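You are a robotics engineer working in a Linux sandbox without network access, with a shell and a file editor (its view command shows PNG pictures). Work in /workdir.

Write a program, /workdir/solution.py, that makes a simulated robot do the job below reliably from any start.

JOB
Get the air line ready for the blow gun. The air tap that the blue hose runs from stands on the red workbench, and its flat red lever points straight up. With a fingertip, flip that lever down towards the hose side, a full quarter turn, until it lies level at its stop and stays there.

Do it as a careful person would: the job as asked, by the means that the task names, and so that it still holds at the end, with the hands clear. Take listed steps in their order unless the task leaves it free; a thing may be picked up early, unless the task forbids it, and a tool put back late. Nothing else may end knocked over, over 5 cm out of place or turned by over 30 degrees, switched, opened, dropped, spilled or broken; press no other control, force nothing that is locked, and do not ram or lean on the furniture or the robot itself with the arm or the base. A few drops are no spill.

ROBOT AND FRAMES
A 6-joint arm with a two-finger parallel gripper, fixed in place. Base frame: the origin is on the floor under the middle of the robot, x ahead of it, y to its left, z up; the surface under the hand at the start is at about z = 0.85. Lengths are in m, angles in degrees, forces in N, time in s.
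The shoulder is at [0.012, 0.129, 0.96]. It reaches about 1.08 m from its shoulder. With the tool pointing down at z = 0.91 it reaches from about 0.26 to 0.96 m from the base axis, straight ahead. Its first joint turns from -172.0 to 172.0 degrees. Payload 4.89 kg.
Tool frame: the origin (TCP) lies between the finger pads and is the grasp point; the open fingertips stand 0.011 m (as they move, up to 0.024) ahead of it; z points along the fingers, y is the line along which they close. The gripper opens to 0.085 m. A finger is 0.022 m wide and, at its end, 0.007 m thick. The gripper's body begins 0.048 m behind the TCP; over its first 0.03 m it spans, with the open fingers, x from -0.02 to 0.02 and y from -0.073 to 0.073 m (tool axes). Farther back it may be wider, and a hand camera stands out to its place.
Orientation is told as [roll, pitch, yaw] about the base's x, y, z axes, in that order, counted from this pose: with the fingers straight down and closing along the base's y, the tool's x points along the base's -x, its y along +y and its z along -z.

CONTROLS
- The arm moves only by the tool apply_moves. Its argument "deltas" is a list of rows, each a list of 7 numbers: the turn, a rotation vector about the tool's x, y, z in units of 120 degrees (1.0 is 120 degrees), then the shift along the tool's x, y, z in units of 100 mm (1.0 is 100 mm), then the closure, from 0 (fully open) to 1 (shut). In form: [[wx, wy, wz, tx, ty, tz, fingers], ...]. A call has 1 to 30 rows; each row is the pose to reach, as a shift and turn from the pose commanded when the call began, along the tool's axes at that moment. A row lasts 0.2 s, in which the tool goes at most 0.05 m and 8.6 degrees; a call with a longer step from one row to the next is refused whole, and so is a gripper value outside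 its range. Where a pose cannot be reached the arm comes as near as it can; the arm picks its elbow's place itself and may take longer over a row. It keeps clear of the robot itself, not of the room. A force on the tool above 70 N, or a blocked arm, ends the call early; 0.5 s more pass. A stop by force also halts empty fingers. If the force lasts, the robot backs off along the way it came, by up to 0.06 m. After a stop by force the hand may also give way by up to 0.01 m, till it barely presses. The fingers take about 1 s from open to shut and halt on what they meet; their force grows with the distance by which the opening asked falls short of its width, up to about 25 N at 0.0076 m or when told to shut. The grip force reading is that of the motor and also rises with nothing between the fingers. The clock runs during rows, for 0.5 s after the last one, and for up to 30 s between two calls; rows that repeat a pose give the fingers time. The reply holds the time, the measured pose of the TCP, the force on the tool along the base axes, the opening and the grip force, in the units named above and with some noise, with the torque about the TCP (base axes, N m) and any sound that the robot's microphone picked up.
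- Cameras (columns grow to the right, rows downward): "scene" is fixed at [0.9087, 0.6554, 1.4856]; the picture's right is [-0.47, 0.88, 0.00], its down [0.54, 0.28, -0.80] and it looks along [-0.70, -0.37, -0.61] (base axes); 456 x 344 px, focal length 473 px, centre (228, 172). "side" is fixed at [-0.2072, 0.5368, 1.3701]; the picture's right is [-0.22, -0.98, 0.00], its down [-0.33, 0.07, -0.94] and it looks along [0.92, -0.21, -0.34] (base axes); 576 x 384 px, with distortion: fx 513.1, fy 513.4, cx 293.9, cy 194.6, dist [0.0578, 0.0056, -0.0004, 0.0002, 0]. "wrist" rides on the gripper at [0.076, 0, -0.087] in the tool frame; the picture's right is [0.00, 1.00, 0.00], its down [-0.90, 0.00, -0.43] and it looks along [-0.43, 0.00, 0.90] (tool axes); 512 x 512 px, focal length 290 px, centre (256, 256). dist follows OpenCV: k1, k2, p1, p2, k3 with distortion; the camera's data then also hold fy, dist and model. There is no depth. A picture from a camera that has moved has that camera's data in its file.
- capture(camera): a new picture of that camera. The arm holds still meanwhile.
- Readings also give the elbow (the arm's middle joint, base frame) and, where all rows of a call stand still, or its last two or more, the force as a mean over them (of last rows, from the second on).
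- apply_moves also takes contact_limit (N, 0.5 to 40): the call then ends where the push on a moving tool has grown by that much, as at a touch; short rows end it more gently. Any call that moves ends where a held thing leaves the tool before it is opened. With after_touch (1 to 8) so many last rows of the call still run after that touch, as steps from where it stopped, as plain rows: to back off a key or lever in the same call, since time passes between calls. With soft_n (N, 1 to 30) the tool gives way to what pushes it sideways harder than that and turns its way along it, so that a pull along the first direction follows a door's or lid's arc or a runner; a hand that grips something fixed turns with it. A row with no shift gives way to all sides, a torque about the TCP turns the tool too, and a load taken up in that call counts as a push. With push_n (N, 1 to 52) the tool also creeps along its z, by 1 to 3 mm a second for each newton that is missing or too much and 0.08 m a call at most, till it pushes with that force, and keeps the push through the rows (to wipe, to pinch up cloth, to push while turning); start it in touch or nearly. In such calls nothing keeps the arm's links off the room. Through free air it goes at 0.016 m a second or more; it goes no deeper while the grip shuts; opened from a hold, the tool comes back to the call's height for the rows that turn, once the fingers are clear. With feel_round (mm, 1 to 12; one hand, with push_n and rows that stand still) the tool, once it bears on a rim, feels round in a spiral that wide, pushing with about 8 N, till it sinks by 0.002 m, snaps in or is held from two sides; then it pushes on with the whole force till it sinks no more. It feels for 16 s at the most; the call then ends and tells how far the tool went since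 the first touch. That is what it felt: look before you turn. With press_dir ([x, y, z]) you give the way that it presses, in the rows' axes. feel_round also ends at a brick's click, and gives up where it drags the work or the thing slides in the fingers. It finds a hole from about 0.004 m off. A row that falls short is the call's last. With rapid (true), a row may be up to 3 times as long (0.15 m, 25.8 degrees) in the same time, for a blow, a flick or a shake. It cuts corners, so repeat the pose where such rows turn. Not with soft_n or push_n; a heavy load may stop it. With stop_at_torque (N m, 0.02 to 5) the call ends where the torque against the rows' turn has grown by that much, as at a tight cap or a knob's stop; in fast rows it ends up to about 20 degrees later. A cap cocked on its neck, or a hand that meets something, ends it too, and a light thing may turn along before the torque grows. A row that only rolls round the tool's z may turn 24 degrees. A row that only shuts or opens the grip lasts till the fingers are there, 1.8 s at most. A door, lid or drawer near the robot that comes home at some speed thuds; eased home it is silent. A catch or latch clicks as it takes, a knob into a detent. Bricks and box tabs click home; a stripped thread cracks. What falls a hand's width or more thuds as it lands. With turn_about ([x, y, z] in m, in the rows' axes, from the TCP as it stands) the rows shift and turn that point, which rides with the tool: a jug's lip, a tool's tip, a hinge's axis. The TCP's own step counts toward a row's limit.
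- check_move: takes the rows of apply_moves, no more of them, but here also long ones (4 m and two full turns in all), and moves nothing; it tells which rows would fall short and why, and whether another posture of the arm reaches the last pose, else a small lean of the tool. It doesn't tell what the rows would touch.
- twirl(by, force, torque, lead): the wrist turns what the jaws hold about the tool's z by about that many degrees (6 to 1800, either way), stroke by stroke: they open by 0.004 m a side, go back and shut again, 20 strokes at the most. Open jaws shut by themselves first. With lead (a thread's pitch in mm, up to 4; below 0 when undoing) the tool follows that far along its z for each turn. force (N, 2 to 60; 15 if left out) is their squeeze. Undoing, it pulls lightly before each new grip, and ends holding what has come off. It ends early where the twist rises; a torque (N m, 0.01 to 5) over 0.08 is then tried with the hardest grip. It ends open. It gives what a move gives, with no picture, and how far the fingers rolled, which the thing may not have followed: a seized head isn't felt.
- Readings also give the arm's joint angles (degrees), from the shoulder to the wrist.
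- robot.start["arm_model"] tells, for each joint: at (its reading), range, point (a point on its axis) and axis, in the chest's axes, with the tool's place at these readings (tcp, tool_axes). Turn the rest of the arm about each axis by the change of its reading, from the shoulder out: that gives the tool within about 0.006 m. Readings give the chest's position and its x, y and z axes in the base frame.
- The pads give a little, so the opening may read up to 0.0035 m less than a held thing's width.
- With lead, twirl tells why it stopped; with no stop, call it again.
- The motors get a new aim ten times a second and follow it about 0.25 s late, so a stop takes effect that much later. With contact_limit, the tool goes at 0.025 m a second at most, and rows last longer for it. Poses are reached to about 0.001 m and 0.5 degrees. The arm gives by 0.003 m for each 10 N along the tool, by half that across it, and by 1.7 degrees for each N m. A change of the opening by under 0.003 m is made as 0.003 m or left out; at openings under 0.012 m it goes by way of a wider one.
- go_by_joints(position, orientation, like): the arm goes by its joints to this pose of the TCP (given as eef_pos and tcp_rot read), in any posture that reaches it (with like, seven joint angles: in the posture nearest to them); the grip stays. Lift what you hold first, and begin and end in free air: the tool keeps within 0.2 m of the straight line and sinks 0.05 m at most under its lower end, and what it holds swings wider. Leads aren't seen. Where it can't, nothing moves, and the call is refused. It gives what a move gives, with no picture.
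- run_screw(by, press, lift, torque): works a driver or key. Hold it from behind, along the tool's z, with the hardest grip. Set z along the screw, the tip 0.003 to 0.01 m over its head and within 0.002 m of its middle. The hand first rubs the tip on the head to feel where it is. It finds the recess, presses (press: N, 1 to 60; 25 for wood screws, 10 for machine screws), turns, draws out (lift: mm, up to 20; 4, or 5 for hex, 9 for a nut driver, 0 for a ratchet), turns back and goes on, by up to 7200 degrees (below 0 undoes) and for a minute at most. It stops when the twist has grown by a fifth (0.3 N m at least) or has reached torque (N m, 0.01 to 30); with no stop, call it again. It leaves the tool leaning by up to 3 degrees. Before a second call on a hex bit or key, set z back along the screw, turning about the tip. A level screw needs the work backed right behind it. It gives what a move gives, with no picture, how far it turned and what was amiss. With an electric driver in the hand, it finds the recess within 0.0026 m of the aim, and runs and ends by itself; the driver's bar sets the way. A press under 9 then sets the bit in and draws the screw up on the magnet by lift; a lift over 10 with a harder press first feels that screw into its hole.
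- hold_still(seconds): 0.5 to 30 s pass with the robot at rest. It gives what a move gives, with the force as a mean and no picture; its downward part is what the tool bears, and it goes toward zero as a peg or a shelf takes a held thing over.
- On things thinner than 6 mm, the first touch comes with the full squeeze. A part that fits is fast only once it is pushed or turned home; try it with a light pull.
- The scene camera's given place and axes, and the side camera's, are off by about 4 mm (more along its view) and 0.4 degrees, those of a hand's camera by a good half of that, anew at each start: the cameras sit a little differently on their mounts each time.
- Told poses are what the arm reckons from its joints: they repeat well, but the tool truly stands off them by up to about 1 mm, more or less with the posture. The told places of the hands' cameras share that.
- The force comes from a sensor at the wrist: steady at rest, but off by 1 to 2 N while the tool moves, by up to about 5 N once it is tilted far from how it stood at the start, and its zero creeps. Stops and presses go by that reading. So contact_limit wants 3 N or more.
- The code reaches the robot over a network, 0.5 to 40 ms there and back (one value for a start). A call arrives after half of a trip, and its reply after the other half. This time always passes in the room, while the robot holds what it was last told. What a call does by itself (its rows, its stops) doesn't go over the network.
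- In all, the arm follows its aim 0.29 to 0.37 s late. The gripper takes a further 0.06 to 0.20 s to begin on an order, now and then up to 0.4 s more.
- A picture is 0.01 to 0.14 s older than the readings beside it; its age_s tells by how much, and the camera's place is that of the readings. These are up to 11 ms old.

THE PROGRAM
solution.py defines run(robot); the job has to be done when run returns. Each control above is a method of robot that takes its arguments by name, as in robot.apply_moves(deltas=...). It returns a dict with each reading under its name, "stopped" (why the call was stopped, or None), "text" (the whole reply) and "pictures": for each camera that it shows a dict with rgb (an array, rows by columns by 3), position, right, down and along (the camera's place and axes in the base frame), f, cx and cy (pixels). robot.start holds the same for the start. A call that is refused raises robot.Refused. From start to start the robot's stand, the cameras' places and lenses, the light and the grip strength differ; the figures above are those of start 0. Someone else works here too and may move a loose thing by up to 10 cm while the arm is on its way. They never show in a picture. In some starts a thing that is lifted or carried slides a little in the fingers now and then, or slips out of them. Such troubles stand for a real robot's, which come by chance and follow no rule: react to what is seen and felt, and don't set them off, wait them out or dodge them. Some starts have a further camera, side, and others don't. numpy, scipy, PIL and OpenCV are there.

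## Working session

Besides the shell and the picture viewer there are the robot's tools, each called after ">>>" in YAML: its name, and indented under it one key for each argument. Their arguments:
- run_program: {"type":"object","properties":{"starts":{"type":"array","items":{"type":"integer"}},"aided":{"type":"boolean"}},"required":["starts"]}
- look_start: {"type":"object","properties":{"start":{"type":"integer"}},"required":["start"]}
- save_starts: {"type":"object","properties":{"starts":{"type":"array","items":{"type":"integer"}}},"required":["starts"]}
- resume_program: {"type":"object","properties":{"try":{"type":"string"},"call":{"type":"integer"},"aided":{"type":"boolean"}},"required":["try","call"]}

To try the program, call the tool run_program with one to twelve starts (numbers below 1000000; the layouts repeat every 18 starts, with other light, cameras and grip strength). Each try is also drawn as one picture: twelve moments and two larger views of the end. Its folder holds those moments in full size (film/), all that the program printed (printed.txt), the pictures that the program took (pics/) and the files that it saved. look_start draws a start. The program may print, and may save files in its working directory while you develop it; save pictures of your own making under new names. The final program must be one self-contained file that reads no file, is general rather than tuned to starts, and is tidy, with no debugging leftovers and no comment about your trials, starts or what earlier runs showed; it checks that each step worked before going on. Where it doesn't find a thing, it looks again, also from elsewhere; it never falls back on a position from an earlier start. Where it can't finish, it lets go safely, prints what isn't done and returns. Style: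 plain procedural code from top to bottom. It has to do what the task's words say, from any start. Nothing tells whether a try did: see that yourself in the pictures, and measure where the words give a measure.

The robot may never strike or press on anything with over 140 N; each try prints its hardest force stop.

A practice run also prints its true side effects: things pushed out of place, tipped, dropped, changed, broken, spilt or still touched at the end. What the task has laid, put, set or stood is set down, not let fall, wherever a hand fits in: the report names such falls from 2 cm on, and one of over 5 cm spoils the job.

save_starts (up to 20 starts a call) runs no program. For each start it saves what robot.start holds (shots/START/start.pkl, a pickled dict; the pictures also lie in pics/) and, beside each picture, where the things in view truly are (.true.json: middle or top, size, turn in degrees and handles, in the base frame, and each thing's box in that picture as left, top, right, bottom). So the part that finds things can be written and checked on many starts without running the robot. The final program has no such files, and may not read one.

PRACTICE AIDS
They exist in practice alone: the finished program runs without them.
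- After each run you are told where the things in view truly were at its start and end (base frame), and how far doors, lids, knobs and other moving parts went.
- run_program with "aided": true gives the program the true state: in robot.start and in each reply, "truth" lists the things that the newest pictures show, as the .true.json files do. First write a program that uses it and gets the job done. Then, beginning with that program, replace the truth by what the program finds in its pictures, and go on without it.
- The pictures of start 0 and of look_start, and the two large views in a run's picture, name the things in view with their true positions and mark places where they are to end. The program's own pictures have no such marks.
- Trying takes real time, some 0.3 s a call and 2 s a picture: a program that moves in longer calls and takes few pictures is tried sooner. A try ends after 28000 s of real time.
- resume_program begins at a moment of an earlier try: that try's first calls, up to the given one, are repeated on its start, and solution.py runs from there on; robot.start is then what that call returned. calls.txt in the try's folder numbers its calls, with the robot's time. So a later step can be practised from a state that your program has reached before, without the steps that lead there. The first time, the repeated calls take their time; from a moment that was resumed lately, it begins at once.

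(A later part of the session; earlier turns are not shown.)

View /workdir/pics/c.png

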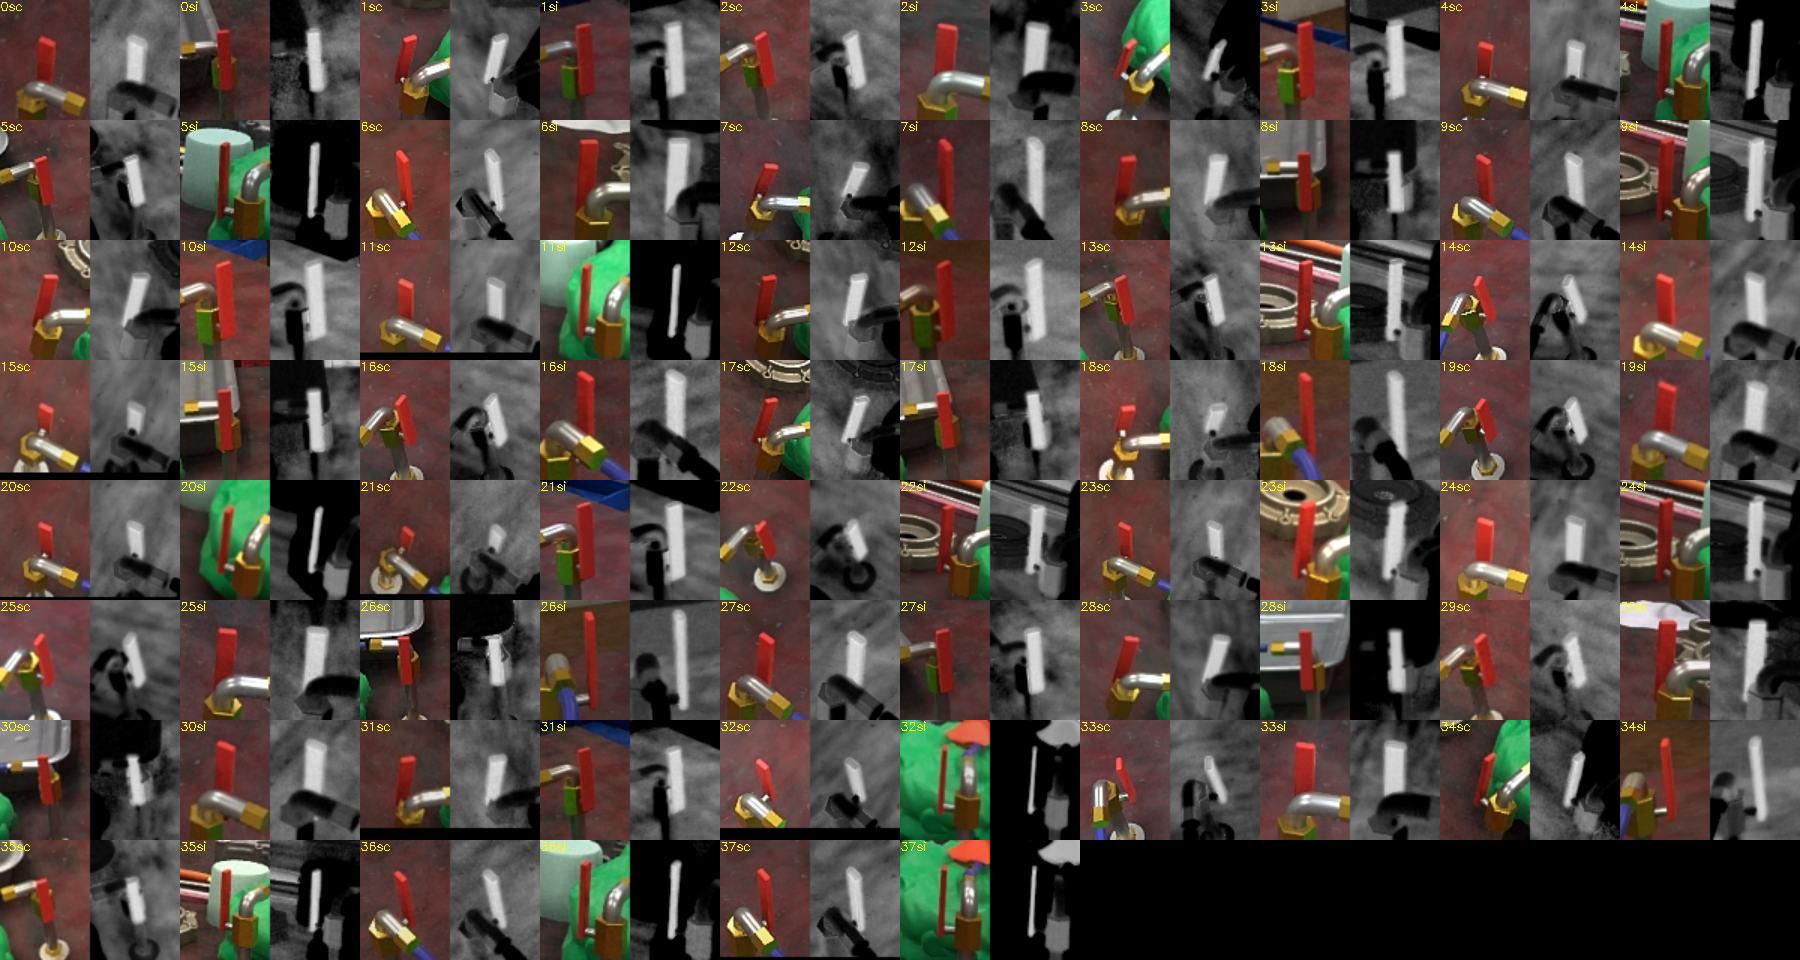

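```bash
cd /workdir; cat > solution.py <<'E'
import numpy as np, pickle
from scipy.spatial.transform import Rotation as Rot
R0=np.diag([-1.,1,-1])
def pose(r):
    return np.array(r['eef_pos'],float), Rot.from_euler('xyz',r['tcp_rot'],degrees=True).as_matrix()@R0
def rows_to(p,R,p1,R1,g,step=0.04):
    d=R.T@(p1-p); w=Rot.from_matrix(R.T@R1).as_rotvec(degrees=True)
    n=int(max(1,np.ceil(np.linalg.norm(d)/step),np.ceil(np.linalg.norm(w)/7.5)))
    return [list(w*k/n/120)+list(d*k/n*10)+[g] for k in range(1,n+1)]
def E(a,b,c): return Rot.from_euler('xyz',[a,b,c],degrees=True).as_matrix()@R0
def run(robot):
    r=robot.start
    t=[x for x in r['truth'] if x['name']=='air valve'][0]
    piv=np.array(t['pivot']); piv[0]=t['handles'][0][0]
    p,R=pose(r)
    pics=[]
    def go(p1,R1,g,step=0.04,**k):
        nonlocal p,R
        rows=rows_to(p,R,p1,R1,g,step)
        r=robot.apply_moves(deltas=rows+[rows[-1]]*2,**k)
        p,R=p1,R1
        return r
    def look(R1,dist,g=0):
        along=R1@np.array([-0.43,0,0.90]); along/=np.linalg.norm(along)
        go(piv+[0,0,0.028]-dist*along-R1@np.array([0.076,0,-0.087]),R1,g)
        pics.append(robot.capture(camera='wrist')['pictures']['wrist'])
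    look(E(0,0,0),0.30)
    look(E(0,0,-75),0.19)
    look(E(0,0,0),0.19)
    look(E(0,0,90),0.19)
    look(E(0,-20,60),0.19)
    look(E(0,-30,0),0.19)
    TIP=np.array([0,0.009,0.022]); RAD=0.054
    def at(th,lead=0):
        a=np.radians(th)
        u=np.array([0,np.sin(a),np.cos(a)]); v=np.array([0,np.cos(a),-np.sin(a)])
        Rt=E(15-20*np.clip(th,0,90)/90,0,0)
        C=piv+RAD*u+(lead-0.007)*v+[-0.003,0,0]
        return C-Rt@TIP,Rt
    p1,R1=at(0,-0.015)
    go(p1+[0,0,0.05],R1,1)
    r=go(p1,R1,1); F0=np.array(r['ft_force'])
    for i in range(45):
        q,Q=pose(r)
        C=q+Q@TIP-piv
        ang=np.degrees(np.arctan2(C[1],C[2])+np.arcsin(0.007/np.hypot(C[1],C[2])))
        a=np.radians(ang); v=np.array([0,np.cos(a),-np.sin(a)]); u=np.array([0,np.sin(a),np.cos(a)])
        F=np.array(r['ft_force'])-F0
        lead=(p+R@TIP-q-Q@TIP)@v
        tr=[x['now'] for x in robot.capture(camera='wrist')['truth'] if x['name']=='air valve'] if (ang>75 or i%4==0) else None
        print(i,'est %.1f'%ang,'true',tr,'Fn %.1f Fr %.1f Fx %.1f'%(-F@v,F@u,F[0]),'lead %.1f rad %.1f x %.1f'%(lead*1e3,C@u*1e3,C[0]*1e3),r['stopped'],[l for l in r['text'].split('\n') if 'ound' in l or 'hear' in l])
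        if ang<80: run_f=-F@v
        elif -F@v>run_f+15 or ang>100: break
        r=go(*at(ang+(6 if ang<78 else 3),lead),1,0.003)
    r=go(p+[0,0,0.1],R,1)
    look(E(0,-30,0),0.19)
    pickle.dump((piv,pics),open('explore.pkl','wb'))
E
```

```text
(no output)
```

>>> run_program:
  starts: [0,1,2,3,4,5,14,32]
  aided: true

```text
start 0: the program ran to its end; ended at 61 s after 55 calls; force stops 0; side effects: none; picture: runs/005_start0/film.png
truly, at the start (base frame, m): air valve middle [0.551, 0.512, 0.976], turned to 0.0 degrees (shut 0.0, open 90.0)
truly, at the end (base frame, m): air valve middle [0.551, 0.538, 0.95], turned to 90.0 degrees (shut 0.0, open 90.0); green plastic bag middle [0.562, 0.728, 0.903], turned -178.0 degrees; magneto cover middle [0.339, 0.665, 0.87], turned -175.0 degrees; orange rag middle [0.594, 0.774, 0.956], its own corners [[0.615, 0.851, 0.932], [0.591, 0.853, 0.962], [0.561, 0.723, 0.954], [0.6, 0.69, 0.96]], 95% lying open; pale green tub middle [0.426, 0.795, 0.893], turned 180.0 degrees; white rag middle [0.169, 0.64, 0.85], its own corners [[0.213, 0.7, 0.851], [0.132, 0.677, 0.85], [0.136, 0.597, 0.85], [0.191, 0.579, 0.85]], 100% lying open
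truly, parts that move: air valve turns from 0 (shut) to 90 (open) degrees: 0 at the start, 0 to 90 on the way, 90 at the end
0 est -15.2 true [0.0] Fn 0.0 Fr 0.0 Fx 0.0 lead -0.1 rad 58.3 x -2.6 None []
1 est -8.7 true None Fn -0.4 Fr -0.4 Fx 0.4 lead -0.5 rad 53.6 x -3.4 None []
2 est -3.5 true None Fn -1.2 Fr 0.3 Fx 0.6 lead 0.2 rad 54.0 x -3.1 None []
3 est -1.2 true None Fn 8.8 Fr -0.9 Fx -2.3 lead 3.7 rad 54.1 x -3.2 None []
4 est 1.5 true [2.6] Fn 18.8 Fr -0.1 Fx -4.7 lead 6.8 rad 53.9 x -3.2 None []
5 est 8.3 true None Fn 19.5 Fr 0.4 Fx -3.3 lead 6.1 rad 53.9 x -3.3 None []
6 est 12.7 true None Fn 21.2 Fr -3.6 Fx -4.1 lead 7.5 rad 53.6 x -3.4 None []
7 est 19.2 true None Fn 19.9 Fr -2.6 Fx -4.0 lead 7.1 rad 53.7 x -3.0 None []
8 est 25.7 true [24.7] Fn 20.7 Fr -3.3 Fx -3.8 lead 6.6 rad 53.5 x -3.3 None []
9 est 31.1 true None Fn 20.7 Fr -2.4 Fx -4.6 lead 7.2 rad 53.7 x -3.2 None []
10 est 36.8 true None Fn 20.5 Fr -3.7 Fx -5.0 lead 7.5 rad 54.0 x -3.1 None []
11 est 41.8 true None Fn 20.7 Fr -5.5 Fx -4.2 lead 8.4 rad 53.8 x -3.1 None []
12 est 47.5 true [45.5] Fn 21.1 Fr -4.0 Fx -5.9 lead 8.7 rad 54.1 x -3.2 None []
13 est 52.8 true None Fn 21.5 Fr -4.2 Fx -4.0 lead 9.4 rad 54.2 x -3.0 None []
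14 est 57.3 true None Fn 24.2 Fr -3.7 Fx -4.1 lead 10.8 rad 54.3 x -2.9 None []
15 est 62.5 true None Fn 24.2 Fr -5.0 Fx -4.1 lead 11.5 rad 54.3 x -2.9 None []
16 est 68.7 true [67.4] Fn 24.4 Fr -2.4 Fx -5.0 lead 11.4 rad 54.7 x -3.0 None []
17 est 73.0 true None Fn 24.7 Fr -3.3 Fx -3.9 lead 12.9 rad 54.9 x -3.1 None []
18 est 78.9 true [78.9] Fn 25.5 Fr -1.2 Fx -4.0 lead 13.0 rad 54.9 x -3.1 None []
19 est 81.4 true [81.7] Fn 24.0 Fr -2.2 Fx -3.4 lead 13.5 rad 54.9 x -3.0 None []
20 est 84.2 true [84.9] Fn 24.6 Fr -2.1 Fx -2.4 lead 13.7 rad 55.0 x -3.0 None []
21 est 86.8 true [87.7] Fn 25.7 Fr -1.4 Fx -2.8 lead 14.0 rad 54.9 x -3.1 None []
22 est 89.0 true [90.0] Fn 28.1 Fr -0.2 Fx -4.3 lead 14.8 rad 54.8 x -3.3 None []
23 est 89.0 true [90.0] Fn 31.8 Fr -0.4 Fx -5.2 lead 17.7 rad 54.8 x -3.2 None []
24 est 89.0 true [90.0] Fn 37.7 Fr -1.0 Fx -6.0 lead 20.5 rad 54.8 x -3.2 None []
25 est 89.0 true [90.0] Fn 42.2 Fr 0.3 Fx -3.8 lead 23.3 rad 54.8 x -3.2 None []

start 1: the program ran to its end; ended at 58 s after 55 calls; force stops 0; side effects: none; picture: runs/005_start1/film.png
truly, at the start (base frame, m): air valve middle [0.551, 0.612, 0.976], turned to 0.0 degrees (shut 0.0, open 90.0)
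truly, at the end (base frame, m): air valve middle [0.551, 0.638, 0.95], turned to 90.0 degrees (shut 0.0, open 90.0); green plastic bag middle [0.562, 0.828, 0.903], turned -178.0 degrees; magneto cover middle [0.339, 0.765, 0.87], turned -175.0 degrees; orange rag middle [0.594, 0.874, 0.956], its own corners [[0.615, 0.951, 0.932], [0.591, 0.953, 0.962], [0.561, 0.823, 0.954], [0.6, 0.79, 0.96]], 95% lying open; pale green tub middle [0.426, 0.895, 0.893], turned 180.0 degrees; white rag middle [0.169, 0.74, 0.85], its own corners [[0.213, 0.8, 0.851], [0.132, 0.777, 0.85], [0.136, 0.697, 0.85], [0.191, 0.679, 0.85]], 100% lying open; pink tyre lever middle [0.257, 0.923, 0.856], turned -172.0 degrees; clutch push rod middle [0.285, 0.95, 0.855], turned -172.0 degrees
truly, parts that move: air valve turns from 0 (shut) to 90 (open) degrees: 0 at the start, 0 to 90 on the way, 90 at the end
0 est -15.1 true [0.0] Fn 0.0 Fr 0.0 Fx 0.0 lead -0.1 rad 57.8 x -3.2 None []
1 est -9.8 true None Fn 0.2 Fr -0.2 Fx -0.1 lead 0.5 rad 53.9 x -3.0 None []
2 est -3.3 true None Fn 0.3 Fr -0.3 Fx -0.2 lead -0.0 rad 53.7 x -2.8 None []
3 est -1.8 true None Fn 12.9 Fr -0.4 Fx -1.1 lead 4.3 rad 54.0 x -3.3 None []
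4 est 1.2 true [2.6] Fn 22.1 Fr 0.5 Fx -4.5 lead 7.1 rad 53.9 x -3.2 None []
5 est 6.8 true None Fn 22.3 Fr -2.0 Fx -5.1 lead 7.5 rad 53.7 x -3.4 None []
6 est 11.7 true None Fn 24.5 Fr -2.1 Fx -4.6 lead 8.5 rad 53.5 x -3.4 None []
7 est 18.3 true None Fn 23.0 Fr -2.3 Fx -4.7 lead 8.0 rad 53.7 x -3.3 None []
8 est 24.1 true [23.3] Fn 24.3 Fr -4.4 Fx -4.8 lead 8.2 rad 53.4 x -3.3 None []
9 est 29.7 true None Fn 24.6 Fr -4.9 Fx -4.4 lead 8.5 rad 53.4 x -3.2 None []
10 est 36.1 true None Fn 23.7 Fr -5.0 Fx -5.1 lead 8.2 rad 53.6 x -3.3 None []
11 est 41.7 true None Fn 23.1 Fr -5.8 Fx -3.3 lead 8.5 rad 53.6 x -3.1 None []
12 est 46.5 true [44.3] Fn 24.2 Fr -6.9 Fx -5.2 lead 9.7 rad 53.7 x -3.3 None []
13 est 51.7 true None Fn 24.2 Fr -7.7 Fx -5.4 lead 10.4 rad 53.7 x -3.1 None []
14 est 56.9 true None Fn 26.4 Fr -6.2 Fx -4.0 lead 11.1 rad 53.9 x -2.9 None []
15 est 61.4 true None Fn 27.0 Fr -8.1 Fx -3.5 lead 12.5 rad 54.2 x -2.9 None []
16 est 66.2 true [64.2] Fn 28.1 Fr -6.1 Fx -4.3 lead 13.7 rad 54.3 x -3.2 None []
17 est 71.3 true None Fn 28.5 Fr -4.6 Fx -4.1 lead 14.6 rad 54.5 x -3.2 None []
18 est 76.2 true [75.1] Fn 28.7 Fr -4.7 Fx -4.3 lead 15.5 rad 54.6 x -3.1 None []
19 est 82.1 true [81.7] Fn 29.6 Fr -4.4 Fx -2.1 lead 15.7 rad 54.7 x -3.1 None []
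20 est 84.9 true [84.8] Fn 29.4 Fr -3.4 Fx -2.5 lead 15.9 rad 54.7 x -3.0 None []
21 est 87.1 true [87.1] Fn 29.2 Fr -3.0 Fx -2.1 lead 16.6 rad 54.8 x -3.1 None []
22 est 89.5 true [90.0] Fn 30.6 Fr -1.7 Fx -0.9 lead 17.2 rad 54.8 x -2.9 None []
23 est 89.5 true [90.0] Fn 35.2 Fr -2.8 Fx -1.6 lead 20.0 rad 54.8 x -2.9 None []
24 est 89.5 true [90.0] Fn 40.2 Fr -0.4 Fx -0.8 lead 22.8 rad 54.8 x -3.0 None []
25 est 89.6 true [90.0] Fn 43.8 Fr -1.0 Fx -0.8 lead 25.5 rad 54.9 x -2.9 None []

start 2: the program ran to its end; ended at 59 s after 55 calls; force stops 0; side effects: none; picture: runs/005_start2/film.png
truly, at the start (base frame, m): air valve middle [0.551, 0.562, 0.976], turned to 0.0 degrees (shut 0.0, open 90.0)
truly, at the end (base frame, m): air valve middle [0.551, 0.588, 0.95], turned to 90.0 degrees (shut 0.0, open 90.0); green plastic bag middle [0.562, 0.778, 0.903], turned -178.0 degrees; magneto cover middle [0.339, 0.715, 0.87], turned -175.0 degrees; orange rag middle [0.594, 0.824, 0.956], its own corners [[0.615, 0.901, 0.932], [0.59, 0.903, 0.962], [0.561, 0.773, 0.954], [0.6, 0.74, 0.96]], 95% lying open; white rag middle [0.169, 0.69, 0.85], its own corners [[0.213, 0.751, 0.851], [0.132, 0.727, 0.85], [0.135, 0.648, 0.85], [0.191, 0.629, 0.85]], 100% lying open
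truly, parts that move: air valve turns from 0 (shut) to 90 (open) degrees: 0 at the start, 0 to 90 on the way, 90 at the end
0 est -15.3 true [0.0] Fn 0.0 Fr 0.0 Fx 0.0 lead 0.0 rad 58.2 x -2.7 None []
1 est -9.7 true None Fn 1.1 Fr -0.3 Fx 0.3 lead 0.4 rad 54.3 x -2.3 None []
2 est -3.2 true None Fn 0.6 Fr -0.6 Fx 0.1 lead -0.0 rad 53.9 x -2.2 None []
3 est -0.8 true None Fn 8.6 Fr -1.1 Fx -0.8 lead 3.3 rad 53.9 x -2.3 None []
4 est 1.2 true [2.0] Fn 20.7 Fr -0.5 Fx -2.1 lead 7.1 rad 54.0 x -2.4 None []
5 est 7.5 true None Fn 20.7 Fr -0.9 Fx -2.9 lead 6.9 rad 54.2 x -2.3 None []
6 est 13.1 true None Fn 21.3 Fr -1.7 Fx -2.4 lead 7.2 rad 54.0 x -2.3 None []
7 est 18.9 true None Fn 22.1 Fr -3.9 Fx -2.0 lead 7.4 rad 53.9 x -2.2 None []
8 est 24.8 true [23.6] Fn 20.9 Fr -4.7 Fx -1.5 lead 7.5 rad 53.9 x -2.1 None []
9 est 30.4 true None Fn 21.7 Fr -3.8 Fx -1.9 lead 7.9 rad 53.9 x -2.3 None []
10 est 36.4 true None Fn 21.1 Fr -5.0 Fx -3.0 lead 7.8 rad 54.0 x -2.3 None []
11 est 42.2 true None Fn 20.7 Fr -5.4 Fx -2.4 lead 8.0 rad 54.1 x -2.3 None []
12 est 47.6 true [45.1] Fn 21.0 Fr -4.4 Fx -4.3 lead 8.6 rad 54.3 x -2.2 None []
13 est 52.3 true None Fn 22.0 Fr -5.4 Fx -0.8 lead 9.9 rad 54.3 x -2.1 None []
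14 est 56.9 true None Fn 25.1 Fr -4.3 Fx -3.2 lead 11.1 rad 54.6 x -2.1 None []
15 est 62.6 true None Fn 24.1 Fr -4.0 Fx -2.7 lead 11.4 rad 55.0 x -2.2 None []
16 est 67.8 true [66.1] Fn 24.7 Fr -4.6 Fx -3.0 lead 12.2 rad 55.2 x -2.2 None []
17 est 73.6 true None Fn 24.1 Fr -3.5 Fx -1.1 lead 12.4 rad 55.2 x -2.2 None []
18 est 78.5 true [78.2] Fn 25.6 Fr -3.4 Fx -1.7 lead 13.4 rad 55.5 x -2.2 None []
19 est 81.3 true [81.3] Fn 25.6 Fr -2.4 Fx -1.3 lead 13.6 rad 55.3 x -2.1 None []
20 est 83.6 true [83.9] Fn 25.4 Fr 0.2 Fx -0.6 lead 14.2 rad 55.3 x -2.0 None []
21 est 86.7 true [87.7] Fn 25.8 Fr -1.6 Fx -0.9 lead 14.2 rad 55.6 x -2.1 None []
22 est 88.8 true [89.8] Fn 26.4 Fr -0.2 Fx -0.5 lead 15.0 rad 55.6 x -2.1 None []
23 est 89.1 true [90.0] Fn 30.1 Fr 1.4 Fx -2.0 lead 17.6 rad 55.5 x -2.1 None []
24 est 89.1 true [90.0] Fn 35.4 Fr 0.6 Fx -2.7 lead 20.4 rad 55.5 x -2.2 None []
25 est 89.1 true [90.0] Fn 41.3 Fr -0.0 Fx -3.2 lead 23.2 rad 55.5 x -2.1 None []

start 3: the program ran to its end; ended at 63 s after 55 calls; force stops 0; side effects: none; picture: runs/005_start3/film.png
truly, at the start (base frame, m): air valve middle [0.551, 0.512, 0.976], turned to 0.0 degrees (shut 0.0, open 90.0); chrome collar middle [0.03, 0.56, 0.86], turned -180.0 degrees; white rag middle [0.169, 0.64, 0.85], its own corners [[0.213, 0.701, 0.851], [0.132, 0.677, 0.85], [0.135, 0.598, 0.85], [0.191, 0.579, 0.85]], 100% lying open; magneto cover middle [0.339, 0.665, 0.87], turned -175.0 degrees
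truly, at the end (base frame, m): air valve middle [0.551, 0.538, 0.95], turned to 90.0 degrees (shut 0.0, open 90.0); green plastic bag middle [0.562, 0.728, 0.903], turned -178.0 degrees; magneto cover middle [0.339, 0.665, 0.87], turned -175.0 degrees; orange rag middle [0.594, 0.774, 0.956], its own corners [[0.615, 0.851, 0.932], [0.59, 0.853, 0.962], [0.561, 0.723, 0.954], [0.6, 0.69, 0.96]], 95% lying open; pale green tub middle [0.426, 0.795, 0.893], turned 180.0 degrees; white rag middle [0.169, 0.64, 0.85], its own corners [[0.213, 0.701, 0.851], [0.132, 0.677, 0.85], [0.135, 0.598, 0.85], [0.191, 0.579, 0.85]], 100% lying open; pink tyre lever middle [0.256, 0.823, 0.856], turned -172.0 degrees; clutch push rod middle [0.285, 0.85, 0.855], turned -172.0 degrees
truly, parts that move: air valve turns from 0 (shut) to 90 (open) degrees: 0 at the start, 0 to 90 on the way, 90 at the end
0 est -15.7 true [0.0] Fn 0.0 Fr 0.0 Fx 0.0 lead 0.4 rad 58.1 x -2.8 None []
1 est -9.6 true None Fn 0.5 Fr -0.4 Fx 0.2 lead 0.3 rad 54.3 x -3.1 None []
2 est -3.4 true None Fn 0.6 Fr -0.8 Fx 0.3 lead 0.2 rad 54.2 x -3.1 None []
3 est -1.5 true None Fn 10.0 Fr -1.4 Fx -2.3 lead 4.0 rad 54.2 x -3.1 None []
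4 est 1.1 true [2.2] Fn 20.4 Fr -0.2 Fx -3.7 lead 7.2 rad 53.8 x -3.5 None []
5 est 7.8 true None Fn 20.5 Fr 0.1 Fx -4.5 lead 6.6 rad 53.9 x -3.4 None []
6 est 12.9 true None Fn 21.8 Fr -1.5 Fx -5.7 lead 7.4 rad 53.7 x -3.3 None []
7 est 18.4 true None Fn 20.2 Fr -2.8 Fx -5.6 lead 7.9 rad 53.6 x -3.2 None []
8 est 24.2 true [23.4] Fn 21.3 Fr -3.0 Fx -4.9 lead 8.1 rad 53.6 x -3.2 None []
9 est 30.4 true None Fn 20.7 Fr -2.8 Fx -4.3 lead 7.9 rad 53.7 x -3.3 None []
10 est 36.3 true None Fn 20.6 Fr -3.9 Fx -4.1 lead 8.0 rad 53.7 x -3.2 None []
11 est 41.9 true None Fn 20.6 Fr -4.4 Fx -5.7 lead 8.4 rad 54.1 x -3.3 None []
12 est 47.8 true [45.6] Fn 19.5 Fr -4.2 Fx -4.4 lead 8.4 rad 54.1 x -3.3 None []
13 est 52.3 true None Fn 21.6 Fr -3.1 Fx -4.4 lead 9.8 rad 54.2 x -3.1 None []
14 est 57.1 true None Fn 23.6 Fr -4.0 Fx -5.9 lead 11.0 rad 54.3 x -3.0 None []
15 est 62.8 true None Fn 23.7 Fr -3.7 Fx -4.8 lead 11.3 rad 54.5 x -3.0 None []
16 est 68.7 true [67.1] Fn 24.2 Fr -2.7 Fx -5.0 lead 11.4 rad 54.7 x -3.2 None []
17 est 73.1 true None Fn 24.1 Fr -2.4 Fx -5.9 lead 12.9 rad 54.8 x -3.2 None []
18 est 79.5 true [79.6] Fn 24.7 Fr 0.1 Fx -5.6 lead 12.5 rad 54.9 x -3.2 None []
19 est 81.2 true [81.4] Fn 24.6 Fr -0.1 Fx -3.9 lead 13.7 rad 55.0 x -3.3 None []
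20 est 83.8 true [84.2] Fn 24.8 Fr 0.8 Fx -5.5 lead 14.1 rad 55.0 x -3.1 None []
21 est 86.7 true [87.7] Fn 25.2 Fr 1.4 Fx -3.4 lead 14.2 rad 55.0 x -3.2 None []
22 est 89.0 true [90.0] Fn 27.4 Fr 0.8 Fx -5.8 lead 14.9 rad 54.7 x -3.2 None []
23 est 89.1 true [90.0] Fn 32.3 Fr 1.7 Fx -4.8 lead 17.6 rad 54.8 x -3.2 None []
24 est 89.1 true [90.0] Fn 36.2 Fr 1.1 Fx -5.5 lead 20.4 rad 54.8 x -3.2 None []
25 est 89.1 true [90.0] Fn 41.9 Fr 0.9 Fx -6.0 lead 23.2 rad 54.7 x -3.3 None []

start 4: the program ran to its end; ended at 61 s after 55 calls; force stops 0; side effects: none; picture: runs/005_start4/film.png
truly, at the start (base frame, m): air valve middle [0.551, 0.612, 0.976], turned to 0.0 degrees (shut 0.0, open 90.0); degreaser spray trigger middle [-0.073, 0.67, 1.075], turned to -0.0 degrees (shut 0.0, open 20.0); magneto cover middle [0.339, 0.765, 0.87], turned -175.0 degrees
truly, at the end (base frame, m): air valve middle [0.551, 0.638, 0.95], turned to 90.0 degrees (shut 0.0, open 90.0); green plastic bag middle [0.562, 0.828, 0.903], turned -178.0 degrees; magneto cover middle [0.339, 0.765, 0.87], turned -175.0 degrees; orange rag middle [0.594, 0.874, 0.956], its own corners [[0.615, 0.951, 0.932], [0.59, 0.953, 0.962], [0.561, 0.823, 0.954], [0.6, 0.79, 0.96]], 95% lying open; pale green tub middle [0.426, 0.895, 0.893], turned 180.0 degrees; white rag middle [0.169, 0.74, 0.85], its own corners [[0.213, 0.801, 0.851], [0.132, 0.777, 0.85], [0.135, 0.698, 0.85], [0.191, 0.679, 0.85]], 100% lying open; pink tyre lever middle [0.256, 0.923, 0.856], turned -172.0 degrees; clutch push rod middle [0.285, 0.95, 0.855], turned -172.0 degrees
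truly, parts that move: air valve turns from 0 (shut) to 90 (open) degrees: 0 at the start, 0 to 90 on the way, 90 at the end; degreaser spray trigger turns from 0 (shut) to 20 (open) degrees: -0 at the start, -0 to -0 on the way, -0 at the end
0 est -15.3 true [0.0] Fn 0.0 Fr 0.0 Fx 0.0 lead 0.1 rad 58.1 x -3.3 None []
1 est -9.4 true None Fn 0.1 Fr 0.4 Fx -0.7 lead 0.1 rad 54.2 x -2.5 None []
2 est -3.1 true None Fn 0.6 Fr -0.7 Fx 0.1 lead -0.1 rad 53.8 x -3.4 None []
3 est -0.6 true None Fn 10.1 Fr 2.2 Fx -2.0 lead 3.1 rad 54.5 x -3.3 None []
4 est 0.8 true [1.5] Fn 22.2 Fr 1.6 Fx -5.5 lead 7.5 rad 54.6 x -2.9 None []
5 est 6.9 true None Fn 22.5 Fr 0.6 Fx -6.1 lead 7.4 rad 54.4 x -3.1 None []
6 est 12.8 true None Fn 23.4 Fr -0.7 Fx -5.1 lead 7.5 rad 54.7 x -3.4 None []
7 est 18.8 true None Fn 23.5 Fr -2.2 Fx -4.9 lead 7.5 rad 54.3 x -3.3 None []
8 est 24.6 true [23.2] Fn 22.6 Fr -2.6 Fx -4.7 lead 7.6 rad 54.5 x -3.0 None []
9 est 30.5 true None Fn 23.6 Fr -3.1 Fx -4.3 lead 7.8 rad 54.6 x -3.2 None []
10 est 35.6 true None Fn 22.8 Fr -2.5 Fx -4.7 lead 8.6 rad 54.5 x -3.1 None []
11 est 41.7 true None Fn 23.0 Fr -4.0 Fx -4.7 lead 8.5 rad 54.8 x -3.1 None []
12 est 46.5 true [44.2] Fn 23.6 Fr -4.1 Fx -5.6 lead 9.7 rad 54.9 x -2.9 None []
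13 est 51.8 true None Fn 24.3 Fr -3.1 Fx -6.8 lead 10.3 rad 55.1 x -3.3 None []
14 est 56.7 true None Fn 25.8 Fr -4.9 Fx -6.3 lead 11.4 rad 55.4 x -3.1 None []
15 est 60.9 true None Fn 27.6 Fr -3.6 Fx -4.9 lead 13.0 rad 55.6 x -3.1 None []
16 est 66.8 true [65.3] Fn 27.0 Fr -3.2 Fx -6.2 lead 13.1 rad 55.8 x -3.1 None []
17 est 72.0 true None Fn 27.1 Fr -1.1 Fx -5.4 lead 13.9 rad 55.9 x -3.2 None []
18 est 76.7 true [76.3] Fn 27.8 Fr -0.9 Fx -5.3 lead 15.1 rad 55.9 x -3.1 None []
19 est 82.8 true [83.0] Fn 27.4 Fr 0.1 Fx -3.3 lead 15.0 rad 55.9 x -3.3 None []
20 est 85.2 true [86.0] Fn 27.5 Fr 0.6 Fx -3.0 lead 15.6 rad 56.2 x -3.0 None []
21 est 87.8 true [89.0] Fn 28.1 Fr 1.2 Fx -2.7 lead 15.9 rad 56.2 x -3.0 None []
22 est 88.6 true [90.0] Fn 31.2 Fr 0.1 Fx -3.6 lead 18.0 rad 56.1 x -3.2 None []
23 est 88.7 true [90.0] Fn 36.9 Fr 1.6 Fx -4.5 lead 20.8 rad 56.1 x -3.2 None []
24 est 88.7 true [90.0] Fn 40.6 Fr 0.7 Fx -4.9 lead 23.6 rad 56.1 x -3.2 None []
25 est 88.7 true [90.0] Fn 45.8 Fr 1.0 Fx -5.1 lead 26.4 rad 56.0 x -3.2 None []

start 5: the program ran to its end; ended at 62 s after 56 calls; force stops 0; side effects: none; picture: runs/005_start5/film.png
truly, at the start (base frame, m): air valve middle [0.551, 0.562, 0.976], turned to 0.0 degrees (shut 0.0, open 90.0)
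truly, at the end (base frame, m): air valve middle [0.551, 0.588, 0.95], turned to 90.0 degrees (shut 0.0, open 90.0); green plastic bag middle [0.562, 0.778, 0.903], turned -178.0 degrees; magneto cover middle [0.339, 0.715, 0.87], turned -175.0 degrees; orange rag middle [0.594, 0.824, 0.956], its own corners [[0.615, 0.901, 0.932], [0.591, 0.903, 0.962], [0.561, 0.773, 0.954], [0.6, 0.74, 0.96]], 95% lying open; pale green tub middle [0.426, 0.845, 0.893], turned 180.0 degrees; white rag middle [0.169, 0.69, 0.85], its own corners [[0.213, 0.75, 0.851], [0.132, 0.727, 0.85], [0.136, 0.647, 0.85], [0.191, 0.629, 0.85]], 100% lying open; pink tyre lever middle [0.257, 0.873, 0.856], turned -172.0 degrees; clutch push rod middle [0.285, 0.9, 0.855], turned -172.0 degrees
truly, parts that move: air valve turns from 0 (shut) to 90 (open) degrees: 0 at the start, 0 to 90 on the way, 90 at the end
0 est -14.6 true [0.0] Fn 0.0 Fr 0.0 Fx 0.0 lead -0.7 rad 57.8 x -3.0 None []
1 est -9.0 true None Fn 0.1 Fr -0.3 Fx 0.0 lead -0.3 rad 54.3 x -3.2 None []
2 est -3.1 true None Fn -0.3 Fr -0.6 Fx 0.2 lead -0.2 rad 54.2 x -3.4 None []
3 est -1.3 true None Fn 9.2 Fr -0.8 Fx -2.3 lead 3.8 rad 54.1 x -2.9 None []
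4 est -0.3 true [1.0] Fn 24.9 Fr -1.6 Fx -5.1 lead 8.5 rad 54.0 x -3.0 None []
5 est 5.6 true None Fn 25.1 Fr -1.6 Fx -3.2 lead 8.6 rad 54.0 x -3.0 None []
6 est 11.2 true None Fn 26.7 Fr -2.7 Fx -3.9 lead 9.0 rad 53.9 x -3.0 None []
7 est 16.9 true None Fn 26.4 Fr -3.2 Fx -5.7 lead 9.2 rad 53.8 x -2.8 None []
8 est 22.8 true [21.9] Fn 26.9 Fr -4.1 Fx -4.0 lead 9.4 rad 54.0 x -2.9 None []
9 est 28.9 true None Fn 25.8 Fr -4.6 Fx -4.9 lead 9.2 rad 53.7 x -2.8 None []
10 est 34.1 true None Fn 25.9 Fr -6.0 Fx -4.8 lead 10.0 rad 53.9 x -2.9 None []
11 est 40.2 true None Fn 26.2 Fr -5.7 Fx -5.0 lead 9.9 rad 54.0 x -2.9 None []
12 est 45.6 true [43.4] Fn 26.9 Fr -5.3 Fx -3.9 lead 10.4 rad 54.2 x -2.9 None []
13 est 51.0 true None Fn 27.0 Fr -6.7 Fx -3.8 lead 11.1 rad 54.4 x -2.8 None []
14 est 55.8 true None Fn 28.3 Fr -6.5 Fx -4.7 lead 12.1 rad 54.3 x -3.0 None []
15 est 59.6 true None Fn 31.2 Fr -5.9 Fx -5.1 lead 14.2 rad 54.5 x -3.1 None []
16 est 65.0 true [62.9] Fn 31.5 Fr -4.3 Fx -4.1 lead 14.8 rad 54.7 x -3.0 None []
17 est 69.8 true None Fn 32.4 Fr -5.1 Fx -4.9 lead 15.9 rad 55.0 x -2.9 None []
18 est 75.0 true None Fn 31.7 Fr -3.4 Fx -3.4 lead 16.7 rad 55.1 x -2.7 None []
19 est 79.7 true [79.5] Fn 33.1 Fr -1.4 Fx -4.6 lead 17.9 rad 55.2 x -2.9 None []
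20 est 82.6 true [82.5] Fn 32.9 Fr -1.7 Fx -4.5 lead 18.0 rad 55.4 x -2.8 None []
21 est 85.1 true [85.6] Fn 33.6 Fr -0.6 Fx -2.8 lead 18.5 rad 55.2 x -3.0 None []
22 est 87.9 true [88.8] Fn 33.5 Fr -0.1 Fx -3.2 lead 18.6 rad 55.5 x -3.0 None []
23 est 89.1 true [90.0] Fn 36.5 Fr 1.9 Fx -1.8 lead 20.3 rad 55.3 x -2.9 None []
24 est 89.1 true [90.0] Fn 42.0 Fr 1.7 Fx -4.7 lead 23.2 rad 55.2 x -2.9 None []
25 est 89.1 true [90.0] Fn 45.7 Fr 1.4 Fx -5.1 lead 26.0 rad 55.2 x -2.8 None []
26 est 89.2 true [90.0] Fn 51.2 Fr 0.7 Fx -5.8 lead 28.7 rad 55.2 x -2.8 None []

start 14: the program ran to its end; ended at 64 s after 55 calls; force stops 0; side effects: none; picture: runs/005_start14/film.png
truly, at the start (base frame, m): air valve middle [0.551, 0.562, 0.976], turned to 0.0 degrees (shut 0.0, open 90.0); degreaser spray trigger middle [-0.073, 0.62, 1.075], turned to -0.0 degrees (shut 0.0, open 20.0); degreaser spray middle [-0.11, 0.62, 0.985], turned 180.0 degrees; chrome collar middle [0.03, 0.61, 0.86], turned -180.0 degrees; long flange bolt middle [-0.032, 0.706, 0.856], turned -115.0 degrees; measuring jug middle [-0.26, 0.63, 0.922], turned 20.0 degrees
truly, at the end (base frame, m): air valve middle [0.551, 0.588, 0.95], turned to 90.0 degrees (shut 0.0, open 90.0); green plastic bag middle [0.562, 0.778, 0.903], turned -178.0 degrees; magneto cover middle [0.339, 0.715, 0.87], turned -175.0 degrees; orange rag middle [0.594, 0.824, 0.956], its own corners [[0.615, 0.901, 0.932], [0.59, 0.903, 0.962], [0.561, 0.773, 0.954], [0.6, 0.74, 0.96]], 95% lying open; pale green tub middle [0.426, 0.845, 0.893], turned 180.0 degrees; white rag middle [0.169, 0.69, 0.85], its own corners [[0.213, 0.751, 0.851], [0.132, 0.727, 0.85], [0.135, 0.648, 0.85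], [0.191, 0.629, 0.85]], 100% lying open; pink tyre lever middle [0.256, 0.873, 0.856], turned -172.0 degrees; clutch push rod middle [0.285, 0.9, 0.855], turned -172.0 degrees
truly, parts that move: air valve turns from 0 (shut) to 90 (open) degrees: 0 at the start, 0 to 90 on the way, 90 at the end; degreaser spray trigger turns from 0 (shut) to 20 (open) degrees: -0 at the start, -0 to -0 on the way, -0 at the end
0 est -15.8 true [0.0] Fn 0.0 Fr 0.0 Fx 0.0 lead 0.5 rad 57.7 x -2.6 None []
1 est -9.4 true None Fn 0.7 Fr -0.2 Fx 0.1 lead 0.1 rad 54.2 x -2.5 None []
2 est -3.6 true None Fn 0.8 Fr 0.3 Fx 0.2 lead 0.3 rad 54.1 x -3.0 None []
3 est -1.3 true None Fn 12.5 Fr -0.7 Fx -1.0 lead 3.8 rad 53.8 x -3.0 None []
4 est -0.3 true [0.9] Fn 25.6 Fr 0.6 Fx -6.0 lead 8.6 rad 53.9 x -3.1 None []
5 est 5.5 true None Fn 25.2 Fr 0.4 Fx -4.5 lead 8.7 rad 53.7 x -2.8 None []
6 est 11.2 true None Fn 27.3 Fr -0.5 Fx -6.7 lead 9.0 rad 53.6 x -3.2 None []
7 est 16.2 true None Fn 28.2 Fr -1.3 Fx -4.8 lead 9.9 rad 53.6 x -3.0 None []
8 est 23.3 true [22.4] Fn 27.3 Fr -4.2 Fx -4.1 lead 8.9 rad 53.7 x -2.9 None []
9 est 28.2 true None Fn 27.0 Fr -4.0 Fx -5.3 lead 10.0 rad 53.5 x -3.0 None []
10 est 34.3 true None Fn 27.7 Fr -5.1 Fx -4.3 lead 9.9 rad 53.7 x -3.1 None []
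11 est 39.9 true None Fn 27.1 Fr -4.4 Fx -6.0 lead 10.3 rad 53.8 x -2.9 None []
12 est 45.4 true [43.4] Fn 27.6 Fr -5.8 Fx -6.7 lead 10.7 rad 53.8 x -3.1 None []
13 est 50.9 true None Fn 27.0 Fr -6.2 Fx -6.3 lead 11.2 rad 53.9 x -2.9 None []
14 est 55.8 true None Fn 29.0 Fr -7.6 Fx -6.6 lead 12.2 rad 53.9 x -2.8 None []
15 est 59.6 true None Fn 31.5 Fr -6.5 Fx -6.9 lead 14.3 rad 54.3 x -2.7 None []
16 est 64.6 true [62.9] Fn 32.0 Fr -4.9 Fx -6.2 lead 15.2 rad 54.4 x -2.7 None []
17 est 70.2 true None Fn 32.2 Fr -4.6 Fx -6.0 lead 15.6 rad 54.7 x -2.7 None []
18 est 75.4 true [75.1] Fn 32.6 Fr -4.4 Fx -3.4 lead 16.4 rad 54.7 x -2.6 None []
19 est 80.5 true [80.9] Fn 32.9 Fr -3.7 Fx -3.9 lead 17.3 rad 54.8 x -2.7 None []
20 est 83.5 true [84.3] Fn 32.9 Fr -4.3 Fx -4.4 lead 17.2 rad 54.9 x -2.8 None []
21 est 86.6 true [87.5] Fn 33.3 Fr -2.6 Fx -3.9 lead 17.1 rad 55.0 x -2.8 None []
22 est 88.6 true [89.8] Fn 34.2 Fr -2.7 Fx -4.1 lead 18.1 rad 54.9 x -2.8 None []
23 est 88.8 true [90.0] Fn 39.1 Fr -2.0 Fx -4.6 lead 20.7 rad 54.9 x -2.8 None []
24 est 88.8 true [90.0] Fn 43.1 Fr -2.5 Fx -5.4 lead 23.5 rad 54.9 x -2.8 None []
25 est 88.8 true [90.0] Fn 48.9 Fr -2.5 Fx -6.0 lead 26.3 rad 55.0 x -2.8 None []

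start 32: the program ran to its end; ended at 63 s after 56 calls; force stops 0; side effects: none; picture: runs/005_start32/film.png
truly, at the start (base frame, m): air valve middle [0.551, 0.562, 0.976], turned to 0.0 degrees (shut 0.0, open 90.0); degreaser spray trigger middle [-0.073, 0.62, 1.075], turned to -0.0 degrees (shut 0.0, open 20.0); degreaser spray middle [-0.11, 0.62, 0.985], turned 180.0 degrees; chrome collar middle [0.03, 0.61, 0.86], turned 180.0 degrees; long flange bolt middle [-0.032, 0.706, 0.856], turned -115.0 degrees; white rag middle [0.169, 0.69, 0.85], its own corners [[0.213, 0.75, 0.851], [0.132, 0.727, 0.85], [0.136, 0.647, 0.85], [0.191, 0.629, 0.85]], 100% lying open; measuring jug middle [-0.26, 0.63, 0.922], turned 20.0 degrees; medium flange bolt middle [-0.024, 0.751, 0.856], turned -80.0 degrees
truly, at the end (base frame, m): air valve middle [0.551, 0.588, 0.95], turned to 90.0 degrees (shut 0.0, open 90.0); green plastic bag middle [0.562, 0.778, 0.903], turned -178.0 degrees; magneto cover middle [0.339, 0.715, 0.87], turned -175.0 degrees; orange rag middle [0.594, 0.824, 0.956], its own corners [[0.615, 0.901, 0.932], [0.591, 0.903, 0.962], [0.561, 0.773, 0.954], [0.6, 0.74, 0.96]], 95% lying open; pale green tub middle [0.426, 0.845, 0.893], turned 180.0 degrees; white rag middle [0.169, 0.69, 0.85], its own corners [[0.213, 0.75, 0.851], [0.132, 0.727, 0.85], [0.136, 0.647, 0.85], [0.191, 0.629, 0.85]], 100% lying open; pink tyre lever middle [0.257, 0.873, 0.856], turned -172.0 degrees; clutch push rod middle [0.285, 0.9, 0.855], turned -172.0 degrees
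truly, parts that move: air valve turns from 0 (shut) to 90 (open) degrees: 0 at the start, 0 to 90 on the way, 90 at the end; degreaser spray trigger turns from 0 (shut) to 20 (open) degrees: -0 at the start, -0 to -0 on the way, -0 at the end
0 est -14.4 true [0.0] Fn 0.0 Fr 0.0 Fx 0.0 lead -0.8 rad 58.0 x -3.5 None []
1 est -8.5 true None Fn 0.1 Fr -0.7 Fx 0.3 lead -0.8 rad 53.6 x -3.5 None []
2 est -2.6 true None Fn -0.5 Fr -0.5 Fx -0.2 lead -0.7 rad 53.7 x -3.4 None []
3 est -1.1 true None Fn 12.0 Fr -0.5 Fx -3.1 lead 3.6 rad 53.8 x -3.1 None []
4 est 3.0 true [3.8] Fn 17.6 Fr -1.7 Fx -2.6 lead 5.4 rad 53.7 x -2.9 None []
5 est 8.8 true None Fn 17.4 Fr -0.6 Fx -2.7 lead 5.6 rad 53.8 x -3.2 None []
6 est 14.3 true None Fn 17.6 Fr -2.8 Fx -2.8 lead 6.0 rad 53.8 x -3.3 None []
7 est 20.8 true None Fn 18.6 Fr -2.9 Fx -3.2 lead 5.5 rad 53.5 x -3.3 None []
8 est 26.3 true [25.3] Fn 18.6 Fr -3.0 Fx -3.8 lead 6.0 rad 53.6 x -3.2 None []
9 est 31.9 true None Fn 18.9 Fr -4.5 Fx -3.3 lead 6.4 rad 53.8 x -3.0 None []
10 est 37.7 true None Fn 18.6 Fr -4.4 Fx -2.9 lead 6.5 rad 53.8 x -3.2 None []
11 est 43.1 true None Fn 18.3 Fr -5.9 Fx -2.4 lead 7.2 rad 53.7 x -3.1 None []
12 est 48.9 true [46.8] Fn 18.1 Fr -5.7 Fx -3.7 lead 7.3 rad 54.0 x -2.8 None []
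13 est 53.8 true None Fn 20.0 Fr -4.7 Fx -3.0 lead 8.4 rad 54.1 x -3.0 None []
14 est 58.7 true None Fn 21.4 Fr -6.4 Fx -3.3 lead 9.4 rad 54.1 x -3.1 None []
15 est 64.0 true None Fn 21.7 Fr -5.1 Fx -2.5 lead 10.0 rad 54.5 x -3.3 None []
16 est 69.1 true [68.1] Fn 21.5 Fr -4.1 Fx -2.2 lead 10.9 rad 54.5 x -3.0 None []
17 est 75.3 true [74.9] Fn 22.2 Fr -3.2 Fx -1.5 lead 10.7 rad 54.7 x -2.8 None []
18 est 80.0 true [80.3] Fn 22.5 Fr -3.3 Fx -2.9 lead 12.0 rad 54.7 x -2.9 None []
19 est 82.2 true [82.9] Fn 22.7 Fr -2.8 Fx -1.2 lead 12.7 rad 54.6 x -3.3 None []
20 est 85.3 true [86.3] Fn 23.1 Fr -1.5 Fx -2.2 lead 12.6 rad 54.9 x -3.2 None []
21 est 87.8 true [89.2] Fn 23.1 Fr -1.0 Fx -0.3 lead 13.1 rad 54.7 x -3.0 None []
22 est 88.6 true [90.0] Fn 26.9 Fr -1.0 Fx -2.4 lead 15.2 rad 55.0 x -3.0 None []
23 est 88.6 true [90.0] Fn 32.4 Fr -1.6 Fx -3.2 lead 18.0 rad 55.0 x -3.1 None []
24 est 88.6 true [90.0] Fn 36.2 Fr -1.8 Fx -3.5 lead 20.8 rad 54.9 x -3.0 None []
25 est 88.6 true [90.0] Fn 41.7 Fr -2.2 Fx -4.0 lead 23.6 rad 54.9 x -3.0 None []
```

```bash
cd /workdir; cat > fit0.py <<'E'
import pickle,glob,cv2,numpy as np,itertools
from scipy.optimize import least_squares
from scipy.spatial.transform import Rotation as Rot
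runs=[pickle.load(open(f,'rb')) for f in sorted(glob.glob('runs/005_*/explore.pkl'))]
def proj(c,X,m=np.zeros(6)):
    A=np.array([c['right'],c['down'],c['along']])
    d=(np.atleast_2d(X)-c['position'])@A.T-m[:3]
    d=d+np.cross(m[3:],d)
    return d[:,:2]/d[:,2:]*c['f']+[c['cx'],c['cy']]
def redness(rgb):
    f=rgb.astype(np.float32)
    return (f[...,0]-np.maximum(f[...,1],f[...,2]))/(f[...,0]+15)
def blueness(rgb):
    f=rgb.astype(np.float32)
    return (f[...,2]-np.maximum(f[...,1],f[...,0]))/(f[...,2]+15)
if __name__=='__main__':
    rows=[]
    for piv,P in runs:
        t=[]
        for i,c in enumerate(P):
            u=proj(c,piv+[0.01,0.02,0.025])[0].astype(int)
            im=c['rgb'][u[1]-62:u[1]+62,u[0]-62:u[0]+62]
            K=2
            big=cv2.resize(im,None,fx=K,fy=K,interpolation=cv2.INTER_CUBIC)
            o=big[:,:,::-1].copy()
            for m,col in ((redness(big)>0.52,(255,255,0)),(blueness(big)>0.25,(0,255,255))):
                cs,_=cv2.findContours(m.astype(np.uint8),cv2.RETR_EXTERNAL,cv2.CHAIN_APPROX_NONE)
                cv2.drawContours(o,cs,-1,col,1)
            t.append(o)
        rows.append(np.hstack(t))
    cv2.imwrite('pics/z.png',np.vstack(rows[:6]))
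E
python fit0.py
```

```text
(no output)
```

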